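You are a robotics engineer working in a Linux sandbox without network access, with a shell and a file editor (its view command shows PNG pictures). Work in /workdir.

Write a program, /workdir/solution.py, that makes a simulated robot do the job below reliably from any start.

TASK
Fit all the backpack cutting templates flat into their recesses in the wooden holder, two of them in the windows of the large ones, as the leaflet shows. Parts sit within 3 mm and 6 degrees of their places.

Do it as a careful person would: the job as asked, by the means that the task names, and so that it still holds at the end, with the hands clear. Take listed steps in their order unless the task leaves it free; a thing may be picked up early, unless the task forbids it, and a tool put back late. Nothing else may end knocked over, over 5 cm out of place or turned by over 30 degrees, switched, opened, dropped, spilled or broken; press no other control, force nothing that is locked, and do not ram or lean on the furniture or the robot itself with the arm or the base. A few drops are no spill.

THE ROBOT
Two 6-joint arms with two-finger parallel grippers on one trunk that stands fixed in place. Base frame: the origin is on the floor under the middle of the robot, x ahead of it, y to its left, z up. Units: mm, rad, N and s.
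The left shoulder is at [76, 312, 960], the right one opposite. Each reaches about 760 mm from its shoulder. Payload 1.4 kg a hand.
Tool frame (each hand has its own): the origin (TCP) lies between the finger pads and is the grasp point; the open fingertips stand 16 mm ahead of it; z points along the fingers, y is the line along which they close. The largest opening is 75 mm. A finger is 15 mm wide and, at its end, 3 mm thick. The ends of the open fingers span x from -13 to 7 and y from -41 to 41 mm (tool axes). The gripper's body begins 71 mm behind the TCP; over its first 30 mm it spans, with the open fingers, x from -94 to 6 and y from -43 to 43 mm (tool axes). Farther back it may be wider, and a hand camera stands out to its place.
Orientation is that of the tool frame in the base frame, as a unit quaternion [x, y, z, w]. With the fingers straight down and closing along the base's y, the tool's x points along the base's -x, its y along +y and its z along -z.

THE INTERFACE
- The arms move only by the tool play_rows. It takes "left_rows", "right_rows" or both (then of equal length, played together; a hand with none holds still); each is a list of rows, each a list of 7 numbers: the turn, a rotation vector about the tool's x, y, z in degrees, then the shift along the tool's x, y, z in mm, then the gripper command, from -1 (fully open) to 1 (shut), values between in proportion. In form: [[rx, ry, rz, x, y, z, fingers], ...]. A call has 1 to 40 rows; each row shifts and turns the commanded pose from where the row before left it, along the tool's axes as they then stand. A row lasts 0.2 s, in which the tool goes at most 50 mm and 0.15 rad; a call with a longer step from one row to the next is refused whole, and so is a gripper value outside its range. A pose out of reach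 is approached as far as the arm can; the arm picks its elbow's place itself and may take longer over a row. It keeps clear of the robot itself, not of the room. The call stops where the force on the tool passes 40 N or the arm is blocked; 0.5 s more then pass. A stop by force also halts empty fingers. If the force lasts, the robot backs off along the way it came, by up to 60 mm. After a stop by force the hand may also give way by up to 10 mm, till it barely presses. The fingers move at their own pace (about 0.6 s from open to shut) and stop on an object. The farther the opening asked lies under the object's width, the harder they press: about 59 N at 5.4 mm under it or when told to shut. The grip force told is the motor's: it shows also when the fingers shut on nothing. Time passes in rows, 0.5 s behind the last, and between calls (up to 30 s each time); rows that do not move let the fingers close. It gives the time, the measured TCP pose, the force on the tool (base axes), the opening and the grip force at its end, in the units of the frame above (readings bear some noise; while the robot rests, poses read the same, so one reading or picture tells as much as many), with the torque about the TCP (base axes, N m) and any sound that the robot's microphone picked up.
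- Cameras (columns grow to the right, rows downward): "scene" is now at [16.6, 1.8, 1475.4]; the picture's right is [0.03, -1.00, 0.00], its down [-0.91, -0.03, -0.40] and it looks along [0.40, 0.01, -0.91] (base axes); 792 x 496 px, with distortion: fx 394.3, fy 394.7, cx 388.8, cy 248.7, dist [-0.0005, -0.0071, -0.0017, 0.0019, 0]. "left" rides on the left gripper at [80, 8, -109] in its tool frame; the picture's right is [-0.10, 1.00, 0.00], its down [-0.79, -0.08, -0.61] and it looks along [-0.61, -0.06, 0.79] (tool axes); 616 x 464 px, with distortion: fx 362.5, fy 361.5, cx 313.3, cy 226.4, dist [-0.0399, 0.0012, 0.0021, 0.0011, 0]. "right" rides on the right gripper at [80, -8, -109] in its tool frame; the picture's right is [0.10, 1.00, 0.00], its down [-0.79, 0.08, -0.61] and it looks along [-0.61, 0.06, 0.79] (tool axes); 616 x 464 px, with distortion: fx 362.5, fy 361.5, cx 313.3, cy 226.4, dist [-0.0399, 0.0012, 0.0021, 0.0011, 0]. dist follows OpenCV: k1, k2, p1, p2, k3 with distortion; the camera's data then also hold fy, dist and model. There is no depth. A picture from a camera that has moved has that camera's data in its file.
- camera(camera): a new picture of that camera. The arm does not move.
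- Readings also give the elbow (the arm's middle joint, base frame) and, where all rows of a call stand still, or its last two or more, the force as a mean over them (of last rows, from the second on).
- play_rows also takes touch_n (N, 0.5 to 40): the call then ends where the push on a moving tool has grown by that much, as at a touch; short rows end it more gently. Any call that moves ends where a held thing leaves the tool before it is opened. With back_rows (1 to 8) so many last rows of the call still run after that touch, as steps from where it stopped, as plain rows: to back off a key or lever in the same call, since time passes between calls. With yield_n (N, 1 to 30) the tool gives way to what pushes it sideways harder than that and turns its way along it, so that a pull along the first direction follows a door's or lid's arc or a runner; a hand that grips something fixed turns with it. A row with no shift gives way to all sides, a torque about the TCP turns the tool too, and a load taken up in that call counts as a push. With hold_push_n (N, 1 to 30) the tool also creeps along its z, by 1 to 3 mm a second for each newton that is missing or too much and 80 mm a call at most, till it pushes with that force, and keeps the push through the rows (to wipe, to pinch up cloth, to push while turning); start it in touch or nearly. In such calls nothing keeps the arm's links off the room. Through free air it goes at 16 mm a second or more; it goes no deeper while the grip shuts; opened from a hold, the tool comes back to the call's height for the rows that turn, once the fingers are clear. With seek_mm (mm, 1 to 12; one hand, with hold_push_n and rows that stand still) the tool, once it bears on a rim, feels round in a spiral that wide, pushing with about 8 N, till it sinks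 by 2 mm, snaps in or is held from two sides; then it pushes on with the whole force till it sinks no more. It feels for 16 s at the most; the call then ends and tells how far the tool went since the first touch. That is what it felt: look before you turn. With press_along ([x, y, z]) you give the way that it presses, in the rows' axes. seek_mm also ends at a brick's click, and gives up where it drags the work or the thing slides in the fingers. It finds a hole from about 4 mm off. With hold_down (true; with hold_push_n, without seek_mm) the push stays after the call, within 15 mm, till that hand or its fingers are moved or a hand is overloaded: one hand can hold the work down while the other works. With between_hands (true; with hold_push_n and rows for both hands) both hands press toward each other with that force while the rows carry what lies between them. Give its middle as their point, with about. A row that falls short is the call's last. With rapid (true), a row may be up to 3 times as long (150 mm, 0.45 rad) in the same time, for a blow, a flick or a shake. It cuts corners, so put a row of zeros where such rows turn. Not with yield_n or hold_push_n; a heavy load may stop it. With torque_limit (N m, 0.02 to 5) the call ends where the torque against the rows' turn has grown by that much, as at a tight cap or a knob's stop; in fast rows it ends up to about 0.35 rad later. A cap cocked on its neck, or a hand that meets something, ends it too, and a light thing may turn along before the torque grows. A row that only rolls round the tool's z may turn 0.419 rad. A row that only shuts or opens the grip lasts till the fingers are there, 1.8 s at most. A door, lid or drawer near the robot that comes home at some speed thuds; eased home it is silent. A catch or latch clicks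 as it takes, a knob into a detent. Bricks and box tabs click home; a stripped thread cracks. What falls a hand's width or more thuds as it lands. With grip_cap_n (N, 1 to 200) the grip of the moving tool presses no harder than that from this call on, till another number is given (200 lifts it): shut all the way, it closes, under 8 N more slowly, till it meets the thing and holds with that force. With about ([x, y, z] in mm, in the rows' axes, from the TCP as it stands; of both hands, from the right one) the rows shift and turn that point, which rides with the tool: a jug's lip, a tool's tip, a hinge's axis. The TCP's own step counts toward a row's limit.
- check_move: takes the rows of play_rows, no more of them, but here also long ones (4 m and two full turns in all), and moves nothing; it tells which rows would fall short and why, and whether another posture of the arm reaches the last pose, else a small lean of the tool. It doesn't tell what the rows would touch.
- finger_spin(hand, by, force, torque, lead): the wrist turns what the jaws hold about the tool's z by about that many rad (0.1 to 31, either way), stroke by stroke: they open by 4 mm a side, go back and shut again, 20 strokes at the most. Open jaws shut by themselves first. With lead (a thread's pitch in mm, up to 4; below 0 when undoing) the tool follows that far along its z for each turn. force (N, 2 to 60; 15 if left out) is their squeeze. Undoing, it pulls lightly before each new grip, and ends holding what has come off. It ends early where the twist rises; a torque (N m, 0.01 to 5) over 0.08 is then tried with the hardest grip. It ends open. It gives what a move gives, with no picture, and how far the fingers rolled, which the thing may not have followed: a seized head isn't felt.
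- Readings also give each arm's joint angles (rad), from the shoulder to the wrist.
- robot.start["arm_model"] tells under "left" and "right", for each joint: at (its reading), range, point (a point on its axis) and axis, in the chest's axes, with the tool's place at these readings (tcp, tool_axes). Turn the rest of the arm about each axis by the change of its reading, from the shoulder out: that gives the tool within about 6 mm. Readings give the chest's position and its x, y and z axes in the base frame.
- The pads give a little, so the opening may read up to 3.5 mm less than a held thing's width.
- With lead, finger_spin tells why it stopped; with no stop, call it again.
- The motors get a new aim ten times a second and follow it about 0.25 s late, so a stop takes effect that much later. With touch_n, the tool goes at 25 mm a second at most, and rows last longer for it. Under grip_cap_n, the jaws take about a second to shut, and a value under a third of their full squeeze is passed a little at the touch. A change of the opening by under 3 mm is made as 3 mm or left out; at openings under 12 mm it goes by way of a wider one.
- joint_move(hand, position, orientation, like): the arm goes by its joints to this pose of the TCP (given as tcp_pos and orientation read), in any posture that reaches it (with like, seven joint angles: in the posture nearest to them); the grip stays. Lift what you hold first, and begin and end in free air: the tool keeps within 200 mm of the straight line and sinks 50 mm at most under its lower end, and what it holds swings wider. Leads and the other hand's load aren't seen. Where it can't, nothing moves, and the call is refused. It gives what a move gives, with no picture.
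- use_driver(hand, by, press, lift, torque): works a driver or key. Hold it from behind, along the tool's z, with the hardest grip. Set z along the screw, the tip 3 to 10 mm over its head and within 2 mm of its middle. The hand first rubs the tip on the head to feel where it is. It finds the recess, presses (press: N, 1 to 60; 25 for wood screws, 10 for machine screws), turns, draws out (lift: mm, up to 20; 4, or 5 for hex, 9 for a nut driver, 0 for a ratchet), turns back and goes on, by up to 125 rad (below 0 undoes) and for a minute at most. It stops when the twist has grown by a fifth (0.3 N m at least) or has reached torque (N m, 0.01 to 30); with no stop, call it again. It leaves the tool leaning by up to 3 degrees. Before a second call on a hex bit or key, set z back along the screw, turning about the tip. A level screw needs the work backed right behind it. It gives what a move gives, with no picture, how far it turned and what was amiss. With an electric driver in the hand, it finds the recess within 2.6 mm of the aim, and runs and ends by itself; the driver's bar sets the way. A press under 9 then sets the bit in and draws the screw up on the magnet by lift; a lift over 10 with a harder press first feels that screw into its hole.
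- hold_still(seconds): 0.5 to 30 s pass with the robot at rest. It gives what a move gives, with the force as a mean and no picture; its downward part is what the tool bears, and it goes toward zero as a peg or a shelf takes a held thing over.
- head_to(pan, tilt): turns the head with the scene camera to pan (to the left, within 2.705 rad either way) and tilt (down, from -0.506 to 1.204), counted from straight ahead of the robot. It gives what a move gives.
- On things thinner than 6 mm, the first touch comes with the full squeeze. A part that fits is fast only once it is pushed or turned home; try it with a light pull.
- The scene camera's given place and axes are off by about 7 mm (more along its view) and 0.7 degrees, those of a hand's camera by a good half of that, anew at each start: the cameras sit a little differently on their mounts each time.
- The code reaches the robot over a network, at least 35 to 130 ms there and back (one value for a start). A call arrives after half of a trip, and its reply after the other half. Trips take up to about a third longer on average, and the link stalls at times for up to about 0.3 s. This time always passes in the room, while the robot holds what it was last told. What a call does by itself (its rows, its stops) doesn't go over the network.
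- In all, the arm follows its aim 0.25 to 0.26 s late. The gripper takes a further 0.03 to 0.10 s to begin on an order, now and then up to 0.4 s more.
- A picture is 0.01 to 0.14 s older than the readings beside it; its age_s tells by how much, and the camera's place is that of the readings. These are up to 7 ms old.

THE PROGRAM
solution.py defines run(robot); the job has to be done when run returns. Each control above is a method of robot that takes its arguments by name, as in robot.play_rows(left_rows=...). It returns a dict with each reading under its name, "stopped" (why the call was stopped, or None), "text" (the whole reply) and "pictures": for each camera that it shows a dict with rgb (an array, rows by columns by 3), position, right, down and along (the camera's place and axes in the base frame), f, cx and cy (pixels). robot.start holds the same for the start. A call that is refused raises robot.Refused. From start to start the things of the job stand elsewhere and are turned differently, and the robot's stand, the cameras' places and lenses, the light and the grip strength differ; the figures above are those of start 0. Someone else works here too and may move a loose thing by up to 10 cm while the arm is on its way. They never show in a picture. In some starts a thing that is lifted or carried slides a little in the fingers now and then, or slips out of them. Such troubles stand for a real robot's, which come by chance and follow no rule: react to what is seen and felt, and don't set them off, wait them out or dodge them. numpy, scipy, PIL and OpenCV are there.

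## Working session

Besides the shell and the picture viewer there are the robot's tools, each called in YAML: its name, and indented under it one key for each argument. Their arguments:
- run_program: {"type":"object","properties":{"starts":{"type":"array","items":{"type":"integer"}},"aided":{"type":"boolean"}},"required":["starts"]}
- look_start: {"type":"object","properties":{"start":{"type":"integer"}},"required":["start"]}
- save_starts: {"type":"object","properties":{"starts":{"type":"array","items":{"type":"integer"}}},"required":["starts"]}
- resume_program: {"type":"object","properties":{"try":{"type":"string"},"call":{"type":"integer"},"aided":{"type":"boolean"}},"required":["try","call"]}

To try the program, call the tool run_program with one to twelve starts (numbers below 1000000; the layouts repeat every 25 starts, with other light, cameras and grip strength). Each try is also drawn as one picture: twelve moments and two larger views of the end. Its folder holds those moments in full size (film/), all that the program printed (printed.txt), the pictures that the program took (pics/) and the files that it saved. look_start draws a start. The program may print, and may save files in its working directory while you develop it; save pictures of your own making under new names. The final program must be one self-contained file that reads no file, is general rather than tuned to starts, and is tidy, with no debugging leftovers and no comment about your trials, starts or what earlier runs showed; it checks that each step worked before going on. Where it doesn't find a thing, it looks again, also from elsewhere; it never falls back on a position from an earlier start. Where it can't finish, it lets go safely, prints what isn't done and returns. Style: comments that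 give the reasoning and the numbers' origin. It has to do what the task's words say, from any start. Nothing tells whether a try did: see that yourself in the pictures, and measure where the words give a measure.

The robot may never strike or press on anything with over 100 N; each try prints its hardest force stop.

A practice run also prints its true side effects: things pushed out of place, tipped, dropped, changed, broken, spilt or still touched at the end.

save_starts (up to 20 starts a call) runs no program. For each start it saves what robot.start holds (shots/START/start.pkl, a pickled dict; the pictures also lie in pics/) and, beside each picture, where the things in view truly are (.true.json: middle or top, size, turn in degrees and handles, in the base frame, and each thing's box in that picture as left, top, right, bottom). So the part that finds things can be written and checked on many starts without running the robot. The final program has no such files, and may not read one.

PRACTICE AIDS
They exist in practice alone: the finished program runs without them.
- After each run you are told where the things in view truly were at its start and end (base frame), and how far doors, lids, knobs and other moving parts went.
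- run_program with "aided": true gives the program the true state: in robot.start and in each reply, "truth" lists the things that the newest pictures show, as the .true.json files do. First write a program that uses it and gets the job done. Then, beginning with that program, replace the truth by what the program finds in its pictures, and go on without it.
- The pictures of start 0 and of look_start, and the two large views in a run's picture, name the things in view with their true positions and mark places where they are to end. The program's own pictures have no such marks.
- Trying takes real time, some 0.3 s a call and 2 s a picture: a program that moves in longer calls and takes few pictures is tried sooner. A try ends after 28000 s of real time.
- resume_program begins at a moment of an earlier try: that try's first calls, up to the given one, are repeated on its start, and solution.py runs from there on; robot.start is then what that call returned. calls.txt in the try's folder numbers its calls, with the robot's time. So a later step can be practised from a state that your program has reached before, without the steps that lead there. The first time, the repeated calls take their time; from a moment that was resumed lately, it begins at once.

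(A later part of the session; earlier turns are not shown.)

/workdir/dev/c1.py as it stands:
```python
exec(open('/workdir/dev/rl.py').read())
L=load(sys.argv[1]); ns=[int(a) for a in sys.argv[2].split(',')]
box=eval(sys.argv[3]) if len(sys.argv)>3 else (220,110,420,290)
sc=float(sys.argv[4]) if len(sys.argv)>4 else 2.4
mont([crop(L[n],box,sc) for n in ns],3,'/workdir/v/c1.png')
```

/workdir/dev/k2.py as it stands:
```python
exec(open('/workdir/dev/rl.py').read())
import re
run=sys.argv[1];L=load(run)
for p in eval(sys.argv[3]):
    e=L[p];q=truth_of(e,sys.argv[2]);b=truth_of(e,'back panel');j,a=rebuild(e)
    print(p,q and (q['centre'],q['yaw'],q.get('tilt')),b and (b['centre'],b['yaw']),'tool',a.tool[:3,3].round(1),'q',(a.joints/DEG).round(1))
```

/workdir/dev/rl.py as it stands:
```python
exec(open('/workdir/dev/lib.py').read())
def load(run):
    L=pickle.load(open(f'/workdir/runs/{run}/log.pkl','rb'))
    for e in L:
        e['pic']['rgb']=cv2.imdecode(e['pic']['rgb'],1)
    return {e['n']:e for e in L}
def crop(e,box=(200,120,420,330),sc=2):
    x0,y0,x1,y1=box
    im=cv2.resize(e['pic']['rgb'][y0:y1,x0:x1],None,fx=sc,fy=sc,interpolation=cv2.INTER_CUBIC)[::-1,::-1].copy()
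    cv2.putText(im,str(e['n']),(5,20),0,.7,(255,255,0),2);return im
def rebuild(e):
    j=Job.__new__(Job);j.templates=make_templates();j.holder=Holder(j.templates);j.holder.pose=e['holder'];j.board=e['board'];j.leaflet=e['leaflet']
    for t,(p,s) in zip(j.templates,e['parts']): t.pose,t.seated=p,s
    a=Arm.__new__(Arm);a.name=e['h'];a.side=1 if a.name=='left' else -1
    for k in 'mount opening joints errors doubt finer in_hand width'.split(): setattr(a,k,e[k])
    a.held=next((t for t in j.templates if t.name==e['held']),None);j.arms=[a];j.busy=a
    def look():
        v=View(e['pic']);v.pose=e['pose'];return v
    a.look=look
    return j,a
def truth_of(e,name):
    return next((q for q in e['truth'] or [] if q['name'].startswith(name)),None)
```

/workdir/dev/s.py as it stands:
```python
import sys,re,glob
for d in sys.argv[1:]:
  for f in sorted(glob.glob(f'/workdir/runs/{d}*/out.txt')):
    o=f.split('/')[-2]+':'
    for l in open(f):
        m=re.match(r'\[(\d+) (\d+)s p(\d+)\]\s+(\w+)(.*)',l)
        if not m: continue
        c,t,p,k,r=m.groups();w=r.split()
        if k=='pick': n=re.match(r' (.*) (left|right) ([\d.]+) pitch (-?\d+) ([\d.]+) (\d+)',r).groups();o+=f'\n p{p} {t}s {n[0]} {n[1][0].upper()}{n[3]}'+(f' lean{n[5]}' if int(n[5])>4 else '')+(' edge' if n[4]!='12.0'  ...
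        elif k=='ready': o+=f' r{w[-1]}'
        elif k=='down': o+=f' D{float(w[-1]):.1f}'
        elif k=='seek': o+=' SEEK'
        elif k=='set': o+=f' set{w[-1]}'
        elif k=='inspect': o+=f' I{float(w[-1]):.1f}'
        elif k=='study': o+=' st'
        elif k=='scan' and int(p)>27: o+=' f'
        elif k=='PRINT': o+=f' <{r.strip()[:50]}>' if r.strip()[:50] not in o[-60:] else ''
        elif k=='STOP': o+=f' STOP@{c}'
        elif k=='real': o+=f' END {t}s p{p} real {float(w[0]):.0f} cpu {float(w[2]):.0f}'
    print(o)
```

run_program:
  starts: [27,28,29,30,33,34,37,38,39,45,46,47]
  aided: true

```text
start 27: the program ran to its end; ended at 1078 s after 430 calls; force stops 0; side effects: none; picture: runs/017_start27/film.png
truly, at the start (base frame, mm): back panel template middle [564.0, 292.0, 780.0], turned 90.0 degrees; front panel template middle [564.0, -172.0, 780.0], turned -96.0 degrees; left gusset template middle [569.0, -258.0, 780.0], turned 90.0 degrees; left strap template middle [632.0, 487.0, 757.0], turned 171.0 degrees; right strap template middle [526.0, -355.0, 775.0], turned 33.0 degrees; bag floor template middle [416.0, 405.0, 780.0], turned 161.0 degrees; side pocket template middle [450.0, -165.0, 780.0], turned 0.0 degrees; handle template middle [456.0, 305.0, 780.0], turned -10.0 degrees; front pocket template middle [450.0, -240.0, 780.0], turned 180.0 degrees; lash patch template middle [452.0, -312.0, 780.0], turned -60.0 degrees; template holder middle [532.0, 60.0, 777.0], turned -90.0 degrees; grey project board middle [518.0, 60.0, 759.0], turned -90.0 degrees
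truly, at the end (base frame, mm): back panel template middle [558.0, 108.0, 792.0], turned -90.0 degrees; front panel template middle [559.0, 11.0, 792.0], turned -90.0 degrees; left gusset template middle [558.0, 174.0, 792.0], turned -90.0 degrees; right gusset template middle [557.0, -55.0, 792.0], turned -90.0 degrees; left strap template middle [558.0, 214.0, 792.0], turned -89.0 degrees; right strap template middle [556.0, -94.0, 792.0], turned -90.0 degrees; bag floor template middle [475.0, 60.0, 792.0], turned -90.0 degrees; side pocket template middle [475.0, 164.0, 792.0], turned -90.0 degrees; handle template middle [475.0, -51.0, 792.0], turned -90.0 degrees; front pocket template middle [540.0, 11.0, 792.0], turned -90.0 degrees; lash patch template middle [579.0, 109.0, 792.0], turned -180.0 degrees
lash patch: the right arm was stopped: stopped in row 8 (right hand): the held thing left the tool; the commanded pose is now the measured one
right strap: the fingers missed it
right strap: it lies otherwise than thought
side pocket: it lies otherwise than thought
side pocket: it is no longer there
All templates are in place.

start 28: the program ran to its end; ended at 729 s after 311 calls; force stops 0; side effects: none; picture: runs/017_start28/film.png
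truly, at the start (base frame, mm): back panel template middle [564.0, 92.0, 780.0], turned 90.0 degrees; front panel template middle [564.0, -372.0, 780.0], turned -96.0 degrees; left gusset template middle [569.0, -458.0, 780.0], turned 90.0 degrees; right gusset template middle [567.0, 178.0, 780.0], turned -85.0 degrees; left strap template middle [623.0, 292.0, 762.0], turned 39.0 degrees; right strap template middle [522.0, -537.0, 780.0], turned -24.0 degrees; bag floor template middle [450.0, 195.0, 780.0], turned 90.0 degrees; side pocket template middle [390.0, -378.0, 769.0], turned -90.0 degrees; handle template middle [437.0, 115.0, 780.0], turned 31.0 degrees; front pocket template middle [463.0, -441.0, 780.0], turned 101.0 degrees; lash patch template middle [440.0, -525.0, 780.0], turned 64.0 degrees
truly, at the end (base frame, mm): back panel template middle [558.0, -93.0, 792.0], turned -90.0 degrees; front panel template middle [559.0, -188.0, 792.0], turned -90.0 degrees; left gusset template middle [557.0, -26.0, 792.0], turned -90.0 degrees; right gusset template middle [556.0, -255.0, 792.0], turned -90.0 degrees; left strap template middle [557.0, 14.0, 792.0], turned -89.0 degrees; right strap template middle [556.0, -294.0, 792.0], turned -90.0 degrees; bag floor template middle [474.0, -140.0, 792.0], turned -90.0 degrees; side pocket template middle [475.0, -35.0, 792.0], turned -90.0 degrees; handle template middle [474.0, -250.0, 792.0], turned -90.0 degrees; front pocket template middle [540.0, -188.0, 792.0], turned -89.0 degrees; lash patch template middle [580.0, -93.0, 792.0], turned 90.0 degrees
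All templates are in place.

start 29: the program ran to its end; ended at 1166 s after 444 calls; force stops 0; side effects: none; picture: runs/017_start29/film.png
truly, at the start (base frame, mm): back panel template middle [564.0, 142.0, 780.0], turned 90.0 degrees; front panel template middle [564.0, -322.0, 780.0], turned -96.0 degrees; left gusset template middle [569.0, -408.0, 780.0], turned 90.0 degrees; right gusset template middle [637.0, 243.0, 777.0], turned 49.0 degrees; left strap template middle [549.0, 371.0, 762.0], turned 44.0 degrees; right strap template middle [557.0, -502.0, 776.0], turned 29.0 degrees; bag floor template middle [455.0, 228.0, 780.0], turned -115.0 degrees; side pocket template middle [390.0, -198.0, 769.0], turned -90.0 degrees; handle template middle [456.0, 155.0, 780.0], turned -10.0 degrees; front pocket template middle [433.0, -310.0, 780.0], turned -64.0 degrees; lash patch template middle [432.0, -519.0, 760.0], turned -159.0 degrees
truly, at the end (base frame, mm): back panel template middle [555.0, -30.0, 792.0], turned -91.0 degrees; front panel template middle [553.0, -126.0, 792.0], turned -91.0 degrees; left gusset template middle [555.0, 37.0, 792.0], turned -91.0 degrees; right gusset template middle [551.0, -192.0, 792.0], turned -91.0 degrees; left strap template middle [556.0, 76.0, 792.0], turned -90.0 degrees; right strap template middle [550.0, -232.0, 792.0], turned -90.0 degrees; bag floor template middle [471.0, -76.0, 792.0], turned -91.0 degrees; side pocket template middle [473.0, 28.0, 792.0], turned -91.0 degrees; handle template middle [469.0, -187.0, 792.0], turned -91.0 degrees; front pocket template middle [534.0, -126.0, 792.0], turned -90.0 degrees; lash patch template middle [575.0,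 -31.0, 792.0], turned -91.0 degrees
right gusset: the fingers missed it
right gusset: it lies otherwise than thought
right strap: it does not sit in the fingers as planned
right strap: the right arm was stopped: stopped in row 11 (right hand): the held thing left the tool; the commanded pose is now the measured one
side pocket: it is no longer there
All templates are in place.

start 30: the program ran to its end; ended at 835 s after 339 calls; force stops 0; side effects: none; picture: runs/017_start30/film.png
truly, at the start (base frame, mm): back panel template middle [514.0, 192.0, 780.0], turned 90.0 degrees; front panel template middle [514.0, -272.0, 780.0], turned -96.0 degrees; left gusset template middle [519.0, -358.0, 780.0], turned 90.0 degrees; right gusset template middle [517.0, 278.0, 780.0], turned -85.0 degrees; left strap template middle [618.0, 327.0, 762.0], turned 33.0 degrees; right strap template middle [551.0, -470.0, 756.0], turned -58.0 degrees; bag floor template middle [400.0, 295.0, 780.0], turned 90.0 degrees; side pocket template middle [367.0, -264.0, 780.0], turned 170.0 degrees; handle template middle [411.0, 180.0, 780.0], turned -146.0 degrees; front pocket template middle [361.0, -342.0, 780.0], turned -15.0 degrees; lash patch template middle [402.0, -412.0, 780.0], turned -60.0 degrees; template holder middle [482.0, -40.0, 777.0], turned -90.0 degrees; grey project board middle [468.0, -40.0, 759.0], turned -90.0 degrees; leaflet middle [681.0, -75.0, 883.0], turned -90.0 degrees
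truly, at the end (base frame, mm): back panel template middle [509.0, 8.0, 792.0], turned -90.0 degrees; front panel template middle [507.0, -88.0, 792.0], turned -90.0 degrees; left gusset template middle [508.0, 75.0, 792.0], turned -90.0 degrees; right gusset template middle [507.0, -155.0, 792.0], turned -90.0 degrees; left strap template middle [507.0, 114.0, 792.0], turned -90.0 degrees; right strap template middle [506.0, -195.0, 792.0], turned -90.0 degrees; bag floor template middle [424.0, -40.0, 792.0], turned -90.0 degrees; side pocket template middle [425.0, 65.0, 792.0], turned -90.0 degrees; handle template middle [424.0, -150.0, 792.0], turned 90.0 degrees; front pocket template middle [488.0, -88.0, 792.0], turned -90.0 degrees; lash patch template middle [529.0, 7.0, 792.0], turned 0.0 degrees
handle: the left arm was stopped: stopped in row 7 (left hand): the held thing left the tool; the commanded pose is now the measured one
All templates are in place.

start 33: the program ran to its end; ended at 850 s after 327 calls; force stops 0; side effects: none; picture: runs/017_start33/film.png
truly, at the start (base frame, mm): back panel template middle [514.0, 142.0, 780.0], turned 90.0 degrees; front panel template middle [514.0, -322.0, 780.0], turned -96.0 degrees; left gusset template middle [519.0, -408.0, 780.0], turned 90.0 degrees; right gusset template middle [517.0, 228.0, 780.0], turned -85.0 degrees; left strap template middle [546.0, 370.0, 762.0], turned -136.0 degrees; right strap template middle [515.0, -468.0, 780.0], turned 90.0 degrees; bag floor template middle [400.0, 245.0, 780.0], turned 90.0 degrees; side pocket template middle [400.0, -315.0, 780.0], turned 0.0 degrees; handle template middle [339.0, 92.0, 759.0], turned -91.0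 degrees; front pocket template middle [400.0, -390.0, 780.0], turned 180.0 degrees; lash patch template middle [359.0, -480.0, 780.0], turned -13.0 degrees
truly, at the end (base frame, mm): back panel template middle [507.0, -42.0, 792.0], turned -90.0 degrees; front panel template middle [508.0, -138.0, 792.0], turned -89.0 degrees; left gusset template middle [507.0, 24.0, 792.0], turned -90.0 degrees; right gusset template middle [506.0, -205.0, 792.0], turned -90.0 degrees; left strap template middle [507.0, 64.0, 792.0], turned -89.0 degrees; right strap template middle [506.0, -244.0, 792.0], turned -90.0 degrees; bag floor template middle [424.0, -90.0, 792.0], turned -90.0 degrees; side pocket template middle [425.0, 15.0, 792.0], turned -90.0 degrees; handle template middle [424.0, -200.0, 792.0], turned -89.0 degrees; front pocket template middle [489.0, -138.0, 792.0], turned -88.0 degrees; lash patch template middle [528.0, -42.0, 792.0], turned 0.0 degrees
lash patch: it does not lie flat in its recess
handle: the right arm was stopped: out of reach
handle: the right arm was stopped: out of reach
All templates are in place.

start 34: the program ran to its end; ended at 1164 s after 439 calls; force stops 0; side effects: none; picture: runs/017_start34/film.png
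truly, at the start (base frame, mm): back panel template middle [614.0, 142.0, 780.0], turned 90.0 degrees; front panel template middle [614.0, -322.0, 780.0], turned -96.0 degrees; left gusset template middle [460.0, -407.0, 780.0], turned -3.0 degrees; right gusset template middle [617.0, 228.0, 780.0], turned -85.0 degrees; left strap template middle [487.0, 349.0, 771.0], turned 161.0 degrees; right strap template middle [630.0, -481.0, 780.0], turned 24.0 degrees; bag floor template middle [500.0, 245.0, 780.0], turned 90.0 degrees; side pocket template middle [446.0, -199.0, 773.0], turned -61.0 degrees; handle template middle [435.0, 149.0, 765.0], turned 109.0 degrees; front pocket template middle [524.0, -360.0, 780.0], turned -85.0 degrees; lash patch template middle [442.0, -478.0, 767.0], turned -57.0 degrees
truly, at the end (base frame, mm): back panel template middle [608.0, -42.0, 792.0], turned -90.0 degrees; front panel template middle [608.0, -138.0, 792.0], turned -90.0 degrees; left gusset template middle [608.0, 25.0, 792.0], turned -90.0 degrees; right gusset template middle [607.0, -205.0, 792.0], turned -90.0 degrees; left strap template middle [608.0, 64.0, 792.0], turned -89.0 degrees; right strap template middle [606.0, -244.0, 792.0], turned -90.0 degrees; bag floor template middle [524.0, -91.0, 792.0], turned -90.0 degrees; side pocket template middle [525.0, 15.0, 792.0], turned -90.0 degrees; handle template middle [525.0, -200.0, 792.0], turned 90.0 degrees; front pocket template middle [589.0, -137.0, 792.0], turned -90.0 degrees; lash patch template middle [629.0, -42.0, 792.0], turned 90.0 degrees
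All templates are in place.

start 37: the program ran to its end; ended at 1059 s after 383 calls; force stops 0; side effects: none; picture: runs/017_start37/film.png
truly, at the start (base frame, mm): back panel template middle [564.0, 142.0, 780.0], turned 90.0 degrees; front panel template middle [564.0, -322.0, 780.0], turned -96.0 degrees; left gusset template middle [569.0, -408.0, 780.0], turned 90.0 degrees; right gusset template middle [567.0, 228.0, 780.0], turned -85.0 degrees; left strap template middle [586.0, 384.0, 762.0], turned 166.0 degrees; right strap template middle [565.0, -468.0, 780.0], turned 90.0 degrees; bag floor template middle [450.0, 245.0, 780.0], turned 90.0 degrees; side pocket template middle [399.0, -263.0, 776.0], turned 137.0 degrees; handle template middle [667.0, 165.0, 762.0], turned -10.0 degrees; front pocket template middle [450.0, -390.0, 780.0], turned 180.0 degrees; lash patch template middle [480.0, -507.0, 760.0], turned 155.0 degrees
truly, at the end (base frame, mm): back panel template middle [558.0, -43.0, 792.0], turned -90.0 degrees; front panel template middle [558.0, -138.0, 792.0], turned -89.0 degrees; left gusset template middle [557.0, 24.0, 792.0], turned -90.0 degrees; right gusset template middle [557.0, -205.0, 792.0], turned -90.0 degrees; left strap template middle [557.0, 64.0, 792.0], turned -89.0 degrees; right strap template middle [556.0, -244.0, 792.0], turned -89.0 degrees; bag floor template middle [474.0, -90.0, 792.0], turned -90.0 degrees; side pocket template middle [475.0, 15.0, 792.0], turned -90.0 degrees; handle template middle [474.0, -200.0, 792.0], turned 90.0 degrees; front pocket template middle [539.0, -138.0, 792.0], turned -89.0 degrees; lash patch template middle [580.0, -43.0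, 792.0], turned 0.0 degrees
left gusset: it lies otherwise than thought
left gusset: it does not lie flat in its recess
All templates are in place.

start 38: the program ran to its end; ended at 1063 s after 401 calls; force stops 0; side effects: none; picture: runs/017_start38/film.png
truly, at the start (base frame, mm): back panel template middle [564.0, 192.0, 780.0], turned 90.0 degrees; front panel template middle [564.0, -272.0, 780.0], turned -96.0 degrees; left gusset template middle [569.0, -358.0, 780.0], turned 90.0 degrees; right gusset template middle [567.0, 278.0, 780.0], turned -85.0 degrees; left strap template middle [587.0, 409.0, 762.0], turned 138.0 degrees; right strap template middle [518.0, -450.0, 777.0], turned -153.0 degrees; bag floor template middle [457.0, 304.0, 780.0], turned 163.0 degrees; side pocket template middle [384.0, -276.0, 769.0], turned -171.0 degrees; handle template middle [455.0, 168.0, 780.0], turned -179.0 degrees; front pocket template middle [450.0, -340.0, 780.0], turned 180.0 degrees; lash patch template middle [411.0, -472.0, 760.0], turned -175.0 degrees
truly, at the end (base frame, mm): back panel template middle [558.0, 8.0, 792.0], turned -90.0 degrees; front panel template middle [558.0, -89.0, 792.0], turned -90.0 degrees; left gusset template middle [558.0, 74.0, 792.0], turned -90.0 degrees; right gusset template middle [556.0, -155.0, 792.0], turned -90.0 degrees; left strap template middle [557.0, 114.0, 792.0], turned -89.0 degrees; right strap template middle [556.0, -194.0, 792.0], turned -90.0 degrees; bag floor template middle [474.0, -40.0, 792.0], turned -90.0 degrees; side pocket template middle [475.0, 64.0, 792.0], turned -90.0 degrees; handle template middle [474.0, -150.0, 792.0], turned -90.0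 degrees; front pocket template middle [539.0, -89.0, 792.0], turned -90.0 degrees; lash patch template middle [580.0, 8.0, 792.0], turned -1.0 degrees
All templates are in place.

start 39: the program ran to its end; ended at 940 s after 362 calls; force stops 0; side effects: none; picture: runs/017_start39/film.png
truly, at the start (base frame, mm): back panel template middle [564.0, 192.0, 780.0], turned 90.0 degrees; front panel template middle [564.0, -272.0, 780.0], turned -96.0 degrees; left gusset template middle [569.0, -358.0, 780.0], turned 90.0 degrees; right gusset template middle [619.0, 278.0, 780.0], turned 88.0 degrees; left strap template middle [488.0, 368.0, 777.0], turned 154.0 degrees; right strap template middle [565.0, -418.0, 780.0], turned 90.0 degrees; bag floor template middle [408.0, 311.0, 780.0], turned -70.0 degrees; side pocket template middle [450.0, -265.0, 780.0], turned 0.0 degrees; handle template middle [672.0, 221.0, 762.0], turned -161.0 degrees; front pocket template middle [474.0, -351.0, 780.0], turned 6.0 degrees; lash patch template middle [452.0, -412.0, 780.0], turned -60.0 degrees
truly, at the end (base frame, mm): back panel template middle [558.0, 8.0, 792.0], turned -90.0 degrees; front panel template middle [558.0, -88.0, 792.0], turned -90.0 degrees; left gusset template middle [558.0, 74.0, 792.0], turned -90.0 degrees; right gusset template middle [556.0, -155.0, 792.0], turned -90.0 degrees; left strap template middle [557.0, 114.0, 792.0], turned -89.0 degrees; right strap template middle [556.0, -194.0, 792.0], turned -90.0 degrees; bag floor template middle [474.0, -40.0, 792.0], turned -90.0 degrees; side pocket template middle [475.0, 64.0, 792.0], turned -90.0 degrees; handle template middle [474.0, -151.0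, 792.0], turned -89.0 degrees; front pocket template middle [538.0, -88.0, 792.0], turned -90.0 degrees; lash patch template middle [578.0, 7.0, 792.0], turned -90.0 degrees
All templates are in place.

start 45: the program ran to its end; ended at 829 s after 325 calls; force stops 0; side effects: none; picture: runs/017_start45/film.png
truly, at the start (base frame, mm): back panel template middle [514.0, 242.0, 780.0], turned 90.0 degrees; front panel template middle [514.0, -222.0, 780.0], turned -96.0 degrees; left gusset template middle [519.0, -308.0, 780.0], turned 90.0 degrees; right gusset template middle [517.0, 328.0, 780.0], turned -85.0 degrees; left strap template middle [527.0, 442.0, 762.0], turned -58.0 degrees; right strap template middle [519.0, -388.0, 780.0], turned 13.0 degrees; bag floor template middle [400.0, 345.0, 780.0], turned 90.0 degrees; side pocket template middle [347.0, -186.0, 773.0], turned -50.0 degrees; handle template middle [330.0, 234.0, 759.0], turned -95.0 degrees; front pocket template middle [364.0, -268.0, 780.0], turned -49.0 degrees; lash patch template middle [365.0, -388.0, 780.0], turned 82.0 degrees
truly, at the end (base frame, mm): back panel template middle [507.0, 58.0, 792.0], turned -90.0 degrees; front panel template middle [508.0, -38.0, 792.0], turned -90.0 degrees; left gusset template middle [508.0, 125.0, 792.0], turned -90.0 degrees; right gusset template middle [507.0, -105.0, 792.0], turned -89.0 degrees; left strap template middle [507.0, 164.0, 792.0], turned -89.0 degrees; right strap template middle [506.0, -144.0, 792.0], turned -90.0 degrees; bag floor template middle [424.0, 9.0, 792.0], turned -90.0 degrees; side pocket template middle [425.0, 115.0, 792.0], turned -90.0 degrees; handle template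 middle [423.0, -100.0, 792.0], turned 90.0 degrees; front pocket template middle [488.0, -38.0, 792.0], turned -90.0 degrees; lash patch template middle [529.0, 59.0, 792.0], turned 91.0 degrees
All templates are in place.

start 46: the program ran to its end; ended at 910 s after 342 calls; force stops 0; side effects: none; picture: runs/017_start46/film.png
truly, at the start (base frame, mm): back panel template middle [514.0, 292.0, 780.0], turned 90.0 degrees; front panel template middle [514.0, -172.0, 780.0], turned -96.0 degrees; left gusset template middle [519.0, -258.0, 780.0], turned 90.0 degrees; right gusset template middle [505.0, 380.0, 780.0], turned 100.0 degrees; left strap template middle [491.0, 492.0, 773.0], turned -170.0 degrees; right strap template middle [489.0, -312.0, 780.0], turned 96.0 degrees; bag floor template middle [400.0, 395.0, 780.0], turned 90.0 degrees; side pocket template middle [396.0, -174.0, 780.0], turned 126.0 degrees; handle template middle [335.0, 314.0, 762.0], turned 87.0 degrees; front pocket template middle [400.0, -240.0, 780.0], turned 180.0 degrees; lash patch template middle [402.0, -312.0, 780.0], turned -60.0 degrees; template holder middle [482.0, 60.0, 777.0], turned -90.0 degrees; grey project board middle [468.0, 60.0, 759.0], turned -90.0 degrees; leaflet middle [681.0, 25.0, 883.0], turned -90.0 degrees
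truly, at the end (base frame, mm): back panel template middle [508.0, 108.0, 792.0], turned -90.0 degrees; front panel template middle [508.0, 12.0, 792.0], turned -89.0 degrees; left gusset template middle [508.0, 174.0, 792.0], turned -90.0 degrees; right gusset template middle [506.0, -55.0, 792.0], turned -90.0 degrees; left strap template middle [507.0, 214.0, 792.0], turned -90.0 degrees; right strap template middle [506.0, -94.0, 792.0], turned -89.0 degrees; bag floor template middle [424.0, 60.0, 792.0], turned -90.0 degrees; side pocket template middle [425.0, 164.0, 792.0], turned -90.0 degrees; handle template middle [424.0, -50.0, 792.0], turned -90.0 degrees; front pocket template middle [489.0, 11.0, 792.0], turned -90.0 degrees; lash patch template middle [529.0, 109.0, 792.0], turned 1.0 degrees
back panel: the left arm was stopped: stopped in row 9 (left hand): the held thing left the tool; the commanded pose is now the measured one
All templates are in place.

start 47: the program ran to its end; ended at 779 s after 304 calls; force stops 0; side effects: none; picture: runs/017_start47/film.png
truly, at the start (base frame, mm): back panel template middle [464.0, 92.0, 780.0], turned 90.0 degrees; front panel template middle [464.0, -372.0, 780.0], turned -96.0 degrees; left gusset template middle [469.0, -458.0, 780.0], turned 90.0 degrees; right gusset template middle [513.0, 210.0, 780.0], turned -62.0 degrees; left strap template middle [332.0, 313.0, 756.0], turned -82.0 degrees; right strap template middle [465.0, -518.0, 780.0], turned 90.0 degrees; bag floor template middle [350.0, 195.0, 780.0], turned 90.0 degrees; side pocket template middle [350.0, -365.0, 780.0], turned 0.0 degrees; handle template middle [356.0, 105.0, 780.0], turned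 -10.0 degrees; front pocket template middle [350.0, -440.0, 780.0], turned 180.0 degrees; lash patch template middle [372.0, -553.0, 770.0], turned 179.0 degrees; template holder middle [432.0, -140.0, 777.0], turned -90.0 degrees; grey project board middle [418.0, -140.0, 759.0], turned -90.0 degrees; leaflet middle [631.0, -175.0, 883.0], turned -90.0 degrees
truly, at the end (base frame, mm): back panel template middle [458.0, -92.0, 792.0], turned -90.0 degrees; front panel template middle [457.0, -188.0, 792.0], turned -90.0 degrees; left gusset template middle [458.0, -26.0, 792.0], turned -90.0 degrees; right gusset template middle [456.0, -255.0, 792.0], turned -90.0 degrees; left strap template middle [457.0, 14.0, 792.0], turned -89.0 degrees; right strap template middle [456.0, -294.0, 792.0], turned -90.0 degrees; bag floor template middle [374.0, -141.0, 792.0], turned -90.0 degrees; side pocket template middle [375.0, -35.0, 792.0], turned -90.0 degrees; handle template middle [374.0, -251.0, 794.0], turned 90.0 degrees; front pocket template middle [438.0, -188.0, 792.0], turned -89.0 degrees; lash patch template middle [480.0, -91.0, 792.0], turned -90.0 degrees
All templates are in place.
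```

```bash
cd /workdir; python dev/s.py 017; ls runs/017_start47/film
```

```text
017_start27: st st st st st st
 p32 256s front panel R38: D0.2 I-0.0
 p37 287s back panel L0: D0.5 I-0.1
 p42 325s lash patch R0: STOP@108 <lash patch: the right arm was stopped: stopped in > st st
 p45 355s lash patch R0: set0
 p48 391s lash patch L23: D6.4 D0.1 I-0.4
 p54 436s front pocket R30: D0.1 I-0.2
 p59 471s left gusset R30: set0
 p62 500s left gusset L0: D5.7 D1.1 I-0.2
 p68 545s right gusset L38: set0
 p71 580s right gusset R-15: set0
 p74 616s right gusset R-15: D0.8 I-0.1
 p79 647s left strap L90 lean89: set33
 p82 687s left strap L0: D5.1 D4.5 D3.3 I-0.1
 p89 726s right strap R-7 lean20: <right strap: the fingers missed it>
 p90 750s right strap R0 lean18: <right strap: it lies otherwise than thought> st
 p92 759s right strap R-7: D0.3 I-0.2
 p97 788s handle L-7: D5.2 D6.0 D6.0 D1.2 I-0.1
 p105 834s side pocket L38: <side pocket: it lies otherwise than thought> st
 p107 856s side pocket L38: <side pocket: it is no longer there> st
 p109 888s side pocket L38: set0
 p112 932s side pocket L0: D6.1 D-0.1 I-0.2
 p118 967s bag floor L0: D5.6 D4.4 D1.6 I-0.1 I0.0 I-0.1 I0.0 I-0.3 I0.0 I-0.3 I0.0 I-0.1 I-0.3 I0.1 I-0.2 <All templates are in place.> END 1078s p136 real 1968 cpu 243
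017_start28: st st
 p28 220s front panel R23: D0.7 I-0.4
 p33 251s back panel L38: set0
 p36 293s back panel R0: D0.5 I-0.2
 p41 326s lash patch R-15: D1.0 I-0.5
 p46 354s front pocket R0: D-0.1 I-0.4
 p51 382s left gusset R-15: D1.9 I-0.2
 p56 413s right gusset L0: set0
 p59 445s right gusset R-7: D0.9 I-0.3
 p64 478s left strap L30: D3.9 I-0.5
 p69 512s right strap R15: D1.3 I-0.2
 p74 544s handle R23: D-0.5 I-0.0
 p79 577s side pocket R0 lean37: D3.8 I0.2
 p84 603s bag floor L0: set0
 p87 636s bag floor R0: D4.6 D1.6 I-0.4 I-0.5 I-0.2 I-0.4 I-0.1 I0.0 I-0.2 I0.1 I-0.0 I-0.3 I0.1 I-0.2 <All templates are in place.> END 729s p104 real 1539 cpu 178
017_start29: st st st st st st st st st
 p35 331s front panel R-7: D0.9 I-0.3
 p40 361s back panel L30: set0
 p43 401s back panel R-7: D1.1 I-0.1
 p48 443s lash patch R90 lean118: set35
 p51 482s lash patch R23: D0.4 I-0.1
 p56 513s front pocket R0: D5.8 D1.1 I-0.3
 p62 544s left gusset R0: set0
 p65 582s left gusset R30: D4.5 D1.0 I-0.2
 p71 617s right gusset L60 lean23: <right gusset: the fingers missed it>
 p72 643s right gusset L60 lean23: <right gusset: it lies otherwise than thought> st st
 p75 654s right gusset L53 lean17: set0
 p78 688s right gusset R0: D4.5 D1.1 I-0.2
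 p84 730s left strap L23: D5.0 D1.6 I-0.0
 p90 769s right strap R-15 lean21: <right strap: it does not sit in the fingers as pla> st st
 p94 811s right strap R0: STOP@308 <right strap: the right arm was stopped: stopped in> st st f
 p99 840s right strap R8: D0.8 I-0.0
 p104 873s handle R30:
 p105 879s handle R38: set0
 p108 916s handle R0: D2.1 I-0.2
 p113 948s side pocket L0 lean38: <side pocket: it is no longer there> st
 p115 977s side pocket R0: D-0.9 I0.1
 p120 1003s bag floor L23: D7.3 D6.2 D5.0 D5.6 D5.6 D1.7 I-0.2 I-0.1 I-0.1 I0.3 I-0.2 I0.0 I-0.4 I0.0 I-0.1 I-0.3 I0.0 I-0.3 <All templates are in place.> END 1166s p141 real 2130 cpu 292
017_start30: st st
 p28 215s front panel R-7: D0.9 I-0.1
 p33 244s back panel L0: D0.8 I-0.1
 p38 280s lash patch R30: D-0.0 I-0.1
 p43 318s front pocket R0: D0.5 I-0.3
 p48 345s left gusset R0: set0
 p51 380s left gusset L0: D6.0 D0.8 I-0.1
 p57 419s right gusset L15: set0
 p60 449s right gusset R0: D0.8 I-0.4
 p65 481s left strap L23: D6.1 D0.6 I-0.3
 p71 521s right strap R90 lean100: set32
 p74 561s right strap R0: D1.5 I-0.2
 p79 586s handle L30: STOP@255 <handle: the left arm was stopped: stopped in row 7> st
 p81 613s handle L30: D0.2 I-0.1
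 p86 643s side pocket R-7: D6.3 D0.4 I-0.3
 p92 681s bag floor L0: D1.0 I-0.6 I-0.2 I0.1 I0.0 I-0.3 I-0.1 I-0.5 I0.0 I-0.0 I-0.1 I0.0 I-0.4 <All templates are in place.> END 835s p108 real 1554 cpu 166
017_start33: st st st
 p29 272s front panel R0: D4.3 D0.2 I-0.1
 p35 311s back panel L-15: D1.1 I-0.5
 p40 351s lash patch R-7: D1.0 I0.9 <lash patch: it does not lie flat in its recess>
 p45 384s lash patch R-7: D1.3 I0.6
 p50 411s front pocket R0: D0.1 I-0.1
 p55 437s left gusset R23: D0.9 I-0.0
 p60 469s right gusset L0: set0
 p63 501s right gusset R-7: D1.3 I-0.1
 p68 534s left strap L15: D4.7 D5.9 D1.2 I-0.2
 p75 572s right strap R0: D3.2 I-0.1
 p80 606s handle R75 lean105: <handle: the right arm was stopped: out of reach>
 p80 618s handle R-68 lean105: <handle: the right arm was stopped: out of reach>
 p80 626s handle R98 lean105: set40
 p83 666s handle R0: D0.5 I-0.1
 p88 693s side pocket R0: D0.9 I0.0
 p93 718s bag floor L-7: D1.8 I-0.2 I-0.1 I-0.2 I0.2 I-0.1 I0.0 I-0.1 I-0.1 I0.0 I-0.2 I-0.0 I-0.5 <All templates are in place.> END 850s p109 real 1771 cpu 232
017_start34: st st st st st st st st st st st st
 p38 357s front panel R30: D0.5 I-0.2
 p43 388s back panel L38: set0
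 p46 430s back panel R30: D6.7 D5.1 D0.9 I-0.1
 p53 480s lash patch R38 lean50: D0.2 I-0.1
 p58 518s front pocket R23: D6.2 D0.6 I-0.1
 p64 552s left gusset R38: set0
 p67 589s left gusset L30: D6.4 D4.4 D6.9 D4.7 D2.1 I-0.0
 p76 641s right gusset L38: set0
 p79 669s right gusset R23: D1.0 I-0.1
 p84 705s left strap L0 lean13: set0
 p87 743s left strap L30: D0.6 I-0.1
 p92 774s right strap R38: set0
 p95 812s right strap R-15: D5.3 D0.5 I-0.1 st st st
 p104 867s handle R30: D5.4 D0.3 I-0.5
 p110 913s side pocket R-22 lean44: set0
 p113 942s side pocket R23: D5.0 D5.4 D0.7 I0.0
 p120 981s bag floor L38: set0
 p123 1020s bag floor R0: D6.1 D0.5 I-0.2 I-0.3 I-0.3 I-0.3 I-0.2 I-0.0 I-0.1 I-0.1 I-0.4 I-0.4 I-0.2 I-0.2 <All templates are in place.> END 1164s p140 real 2201 cpu 336
017_start37: st st st st st st st st
 p34 350s front panel R23: D0.4 I-0.3
 p39 381s back panel L30: set0
 p42 424s back panel R-7: D0.4 I-0.4
 p47 458s lash patch R90 lean109: set38
 p50 495s lash patch R30: D-0.5 I-0.2
 p55 523s front pocket R0: D0.5 I-0.2
 p60 552s left gusset R30: <left gusset: it lies otherwise than thought> st
 p62 563s left gusset R30: D3.9 I4.8 <left gusset: it does not lie flat in its recess>
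 p67 596s left gusset L30: D6.4 D1.3 I-0.0
 p73 638s right gusset L23: set1
 p76 666s right gusset R-7: D0.7 I-0.1
 p81 708s left strap L30: set0
 p84 741s left strap L23: D0.1 I-0.2
 p89 768s right strap R0: D2.9 I0.3
 p94 803s handle L38: set0
 p97 844s handle R0: D-0.1 I-0.6
 p102 885s side pocket R-7 lean45: D-0.6 I-0.3
 p107 917s bag floor L-22: D3.9 I-0.1 I-0.0 I-0.3 I-0.2 I-0.1 I-0.0 I-0.3 I-0.1 I-0.1 I-0.7 I0.0 I-0.2 <All templates are in place.> END 1060s p123 real 2110 cpu 324
017_start38: st st st st st st st
 p33 302s front panel R30: D0.3 I-0.2
 p38 331s back panel L0: set0
 p41 371s back panel L-15: D6.4 D1.4 I-0.3
 p47 403s lash patch R90 lean113: set34
 p50 449s lash patch L30: D6.1 D0.2 I-0.2
 p56 493s front pocket R-7: D0.4 I-0.2
 p61 525s left gusset R30: set0
 p64 554s left gusset L-7: D6.2 D1.4 I-0.4
 p70 598s right gusset L30: set0
 p73 630s right gusset R0: D5.5 D1.5 I-0.2
 p79 671s left strap L0: set0
 p82 706s left strap L-7: D5.9 D0.7 I-0.3
 p88 740s right strap R15 lean20: D4.3 D3.0 I0.1
 p94 778s handle L0: set0
 p97 814s handle R0: D4.9 D0.5 I-0.2
 p103 863s side pocket R-22 lean28: D6.4 D5.7 D-0.5 I0.0
 p110 901s bag floor L-7: D4.6 D1.0 I-0.3 I-0.3 I-0.2 I-0.3 I-0.1 I-0.1 I0.1 I0.1 I-0.3 I-0.4 I0.0 I-0.2 <All templates are in place.> END 1063s p127 real 2078 cpu 271
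017_start39: st st
 p28 225s front panel R30: D6.1 D0.8 I0.1
 p34 265s back panel L0: set0
 p37 307s back panel L23: D0.6 I-0.2
 p42 333s lash patch R38: D-0.1 I-0.4
 p47 372s front pocket R-7: D0.3 I-0.1
 p52 399s left gusset R38: set0
 p55 432s left gusset L-7: D1.2 I-0.1
 p60 468s right gusset L30: set0
 p63 498s right gusset R0: D5.5 D1.2 I-0.0
 p69 541s left strap L-7 lean22: set0
 p72 575s left strap L-7: D4.1 D1.1 I-0.2
 p78 609s right strap R-7: D0.3 I-0.2
 p83 644s handle L38: set2
 p86 688s handle R0: D5.1 D0.7 I-0.3
 p92 736s side pocket R-22: D0.7 I-0.2
 p97 771s bag floor L-7: D6.6 D0.7 I-0.2 I0.1 I-0.2 I-0.1 I-0.4 I-0.0 I-0.4 I0.0 I-0.3 I-0.1 I0.1 I-0.6 <All templates are in place.> END 940s p114 real 1777 cpu 209
017_start45: st st st st st st
 p32 273s front panel R-7: D0.4 I-0.3
 p37 303s back panel L0: D0.5 I-0.2
 p42 338s lash patch R30: D4.3 D7.0 D0.5 I0.4
 p49 384s front pocket R0: D0.8 I-0.2
 p54 410s left gusset R38: set0
 p57 445s left gusset L0: D1.0 I0.0
 p62 481s right gusset L30: D0.3 I-0.4
 p67 512s left strap L0: D0.8 I-0.5
 p72 543s right strap R0: D0.6 I-0.3
 p77 575s handle R75 lean105: set20
 p80 619s handle R0: D0.3 I-0.2
 p85 645s side pocket L8 lean50: D4.4 D1.7 I-0.2
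 p91 689s bag floor L0: D1.2 I0.0 I-0.4 I-0.2 I0.1 I-0.4 I-0.2 I-0.1 I0.0 I-0.2 I-0.1 I-0.0 I-0.3 <All templates are in place.> END 829s p107 real 1711 cpu 211
017_start46: st st st st st st st
 p33 320s front panel R30: D0.2 I-0.4
 p38 349s back panel L0: STOP@99 <back panel: the left arm was stopped: stopped in r> st st
 p43 390s back panel L0: D0.6 I-0.2
 p48 423s lash patch R0: set0
 p51 464s lash patch L0: D-0.1 I0.2
 p56 508s front pocket R-7: D4.9 D6.8 D0.5 I-0.2
 p63 548s left gusset R0: set0
 p66 576s left gusset L0: D4.9 D1.3 I-0.0
 p72 619s right gusset L30: D0.3 I-0.1
 p77 657s left strap L0:
 p78 663s left strap L0 lean12: D4.3 D4.2 D0.4 I-0.2
 p85 701s right strap R0: D0.7 I-0.2
 p90 739s handle L0: D0.8 I-0.3
 p95 774s side pocket L30: D-0.0 I-0.1
 p100 803s bag floor L0: D5.5 D1.1 I-0.2 I-0.0 I-0.2 I0.4 I-0.1 I0.1 I-0.4 I0.0 I-0.1 I-0.4 I0.0 I-0.3 <All templates are in place.> END 910s p117 real 1953 cpu 274
017_start47: st st st st
 p30 283s front panel R0: D0.5 I-0.1
 p35 313s back panel L-7: D0.6 I-0.1
 p40 350s lash patch R30 lean53: D3.6 I-0.2
 p45 387s front pocket R0: D0.1 I-0.3
 p50 413s left gusset R0: D1.3 I-0.1
 p55 444s right gusset L0: set0
 p58 480s right gusset R0: D4.6 D1.9 I-0.2
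 p64 521s left strap L68 lean100: set14
 p67 561s left strap L0: D3.9 I0.4
 p72 587s right strap R0: D1.6 I0.6
 p77 622s handle R0: D3.1 I0.2
 p82 651s side pocket R0: D-0.0 I0.1
 p87 676s bag floor L-7: D1.7 I-0.3 I-0.3 I-0.0 I-0.5 I-0.3 I0.1 I-0.3 I0.1 I-0.0 I3.0 I0.4 I0.0 I-0.1 <All templates are in place.> END 779s p104 real 1713 cpu 218
00_0s.png
01_32s.png
02_61s.png
03_85s.png
04_152s.png
05_211s.png
06_253s.png
07_324s.png
08_405s.png
09_502s.png
10_627s.png
11_779s.png
```

View /workdir/runs/017_start29/film.png

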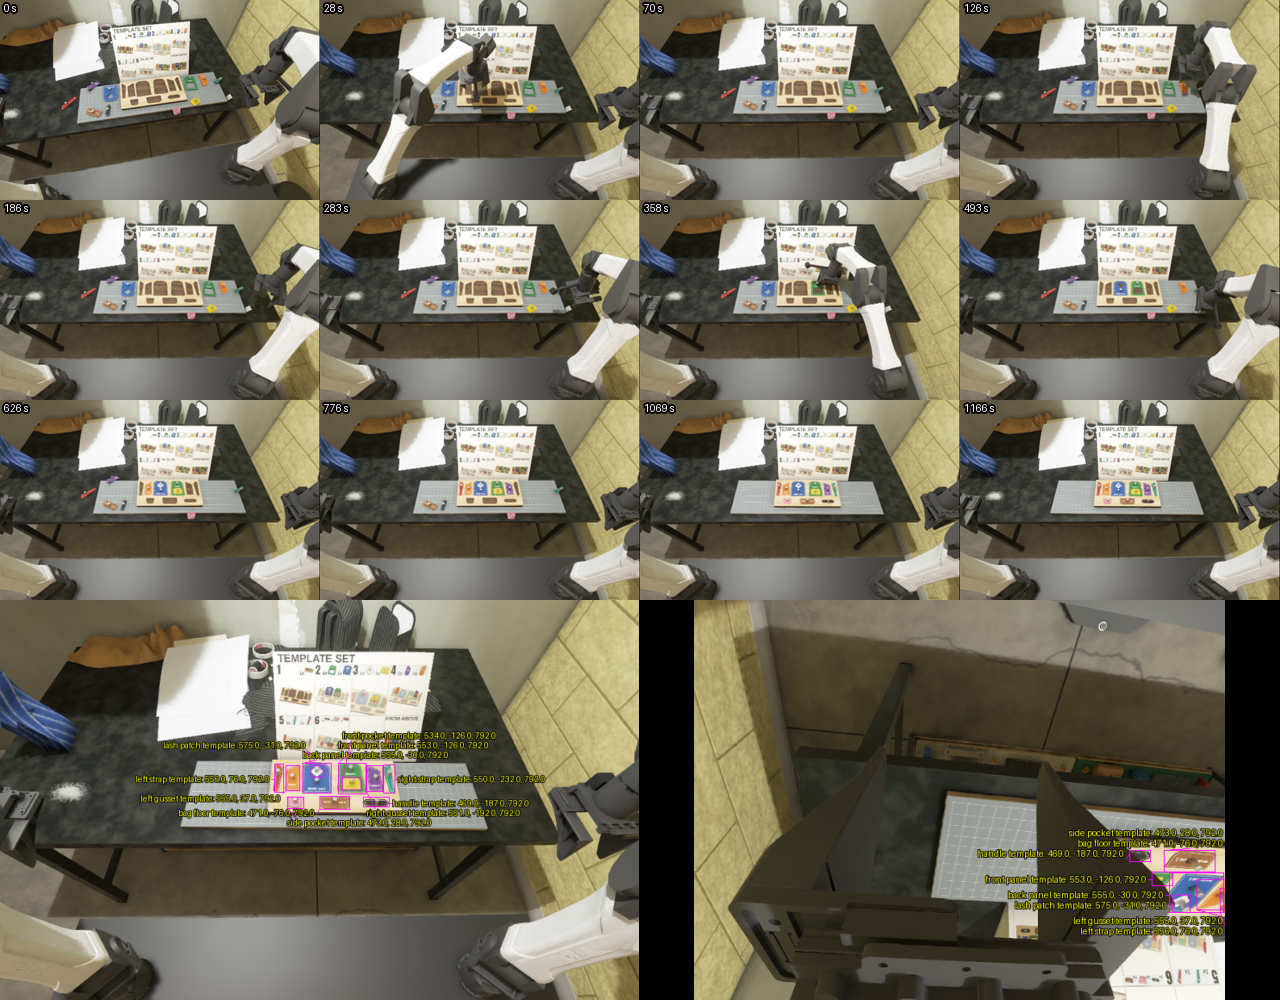

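```bash
cd /workdir; export OMP_NUM_THREADS=1 OPENBLAS_NUM_THREADS=1; sed -n '/pick handle/,/pick side/p' runs/017_start47/out.txt | cut -c1-200; grep "inspect handle" runs/017_start47/out.txt | cut -c1-200; python dev/k2.py 017_start47 handle "[78,79,80,81,82,83,101,102]"; python dev/c1.py 017_start47 80,81,82,101,102 "(160,100,460,330)" 2
```

```text
[227 622s p77] pick handle right 1.0 pitch 0 12.0 0
[229 627s p78]   again 0.8 [ 0.8   2.91  4.94 -0.15  0.05  0.17] 0 False
[234 636s p78]   grip [ 1.86 -1.06  0.42  0.2  -0.01 -0.14] 11.3
[236 638s p79]   held [0.59, 0.6] [ 0.14 -0.11  0.36  0.24  0.25  0.76] 11.3
[238 642s p80]   held [0.58, 0.6] [ 0.11  0.04 -0.37  0.42  0.02 -0.17] 11.3
[238 642s p80]   holder 0.82 [ 1.66 -1.47 -0.06 -0.15 -0.3  -0.1 ]
[238 642s p80]   over [ 1.89 -1.64 30.14  0.48 -0.13 -0.21]
[240 646s p81]   held [0.7, 0.7] [-0.01  0.05  0.15  0.08 -0.32  0.74] 11.3
[240 646s p81]   holder 0.75 [ 0.06 -2.33 -0.58 -0.13 -0.22  0.15]
[240 646s p81]   down [-1.11  0.23  3.03  0.3   0.08  0.39] out 0.2 3.1
[244 651s p82]   holder 0.81 [ 0.49 -1.84  0.08 -0.17 -0.24  0.1 ]
[244 651s p82]   inspect handle 0.7 0.73 marks 0.71 [-0.04 -0.66  0.34 -0.18 -0.08  0.85] [-0.95 -0.54  1.15 -1.21  3.46 -0.06] 0.17
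[244 651s p82] pick side pocket right 0.7 pitch 0 12.0 0
[244 651s p82]   inspect handle 0.7 0.73 marks 0.71 [-0.04 -0.66  0.34 -0.18 -0.08  0.85] [-0.95 -0.54  1.15 -1.21  3.46 -0.06] 0.17
[297 762s p101]   inspect handle 0.61 0.8 marks 0.85 [-1.23 -1.3   0.17  0.34  0.12  1.68] [-2.15 -0.97  0.56  1.34  4.32 -1.01] 3.02
[299 767s p102]   inspect handle 0.62 0.74 marks 0.79 [ 0.66 -0.76  0.14  0.23  0.33  1.07] [ 0.26 -0.1   1.53  1.74  2.02  0.55] 0.37
78 ([356.0, 105.0, 780.0], -10.0, 0) ([458.0, -92.0, 792.0], -90.0) tool [361.3 100.9 823.9] q [49.  56.2 55.6 66.5 88.6 95. ]
79 ([357.0, 107.0, 807.0], -9.0, 1) ([458.0, -92.0, 792.0], -90.0) tool [364.3 105.3 813.9] q [49.  58.8 53.1 66.7 88.4 95.1]
80 ([375.0, -249.0, 824.0], 90.0, 0) ([458.0, -92.0, 792.0], -90.0) tool [ 378.9 -249.8  828.3] q [ 14.1  24.5 109.   44.9  88.7 -38.9]
81 ([373.0, -252.0, 797.0], 90.0, 1) ([458.0, -92.0, 792.0], -90.0) tool [ 376.5 -251.3  800.3] q [ 14.2  27.3 112.3  38.7  89.2 -38.9]
82 ([374.0, -251.0, 794.0], 90.0, 4) ([458.0, -92.0, 792.0], -90.0) tool [ 376.6 -251.2  839.2] q [ 14.2  22.7 108.8  46.7  89.3 -38.6]
83 ([374.0, -251.0, 794.0], 90.0, 4) ([458.0, -92.0, 792.0], -90.0) tool [ 351.2 -363.4  823.9] q [ -5.8  19.2 117.9  41.7  89.3 -52. ]
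101 ([374.0, -251.0, 794.0], 90.0, 4) ([458.0, -92.0, 792.0], -90.0) tool [ 350.7 -226.5  879.2] q [ 14.7   5.4 119.4  45.1 101.1  53.7]
102 ([374.0, -251.0, 794.0], 90.0, 4) ([458.0, -92.0, 792.0], -90.0) tool [ 359.4 -283.6  878.9] q [  3.4   5.3 119.7  44.7  77.  -56. ]
```

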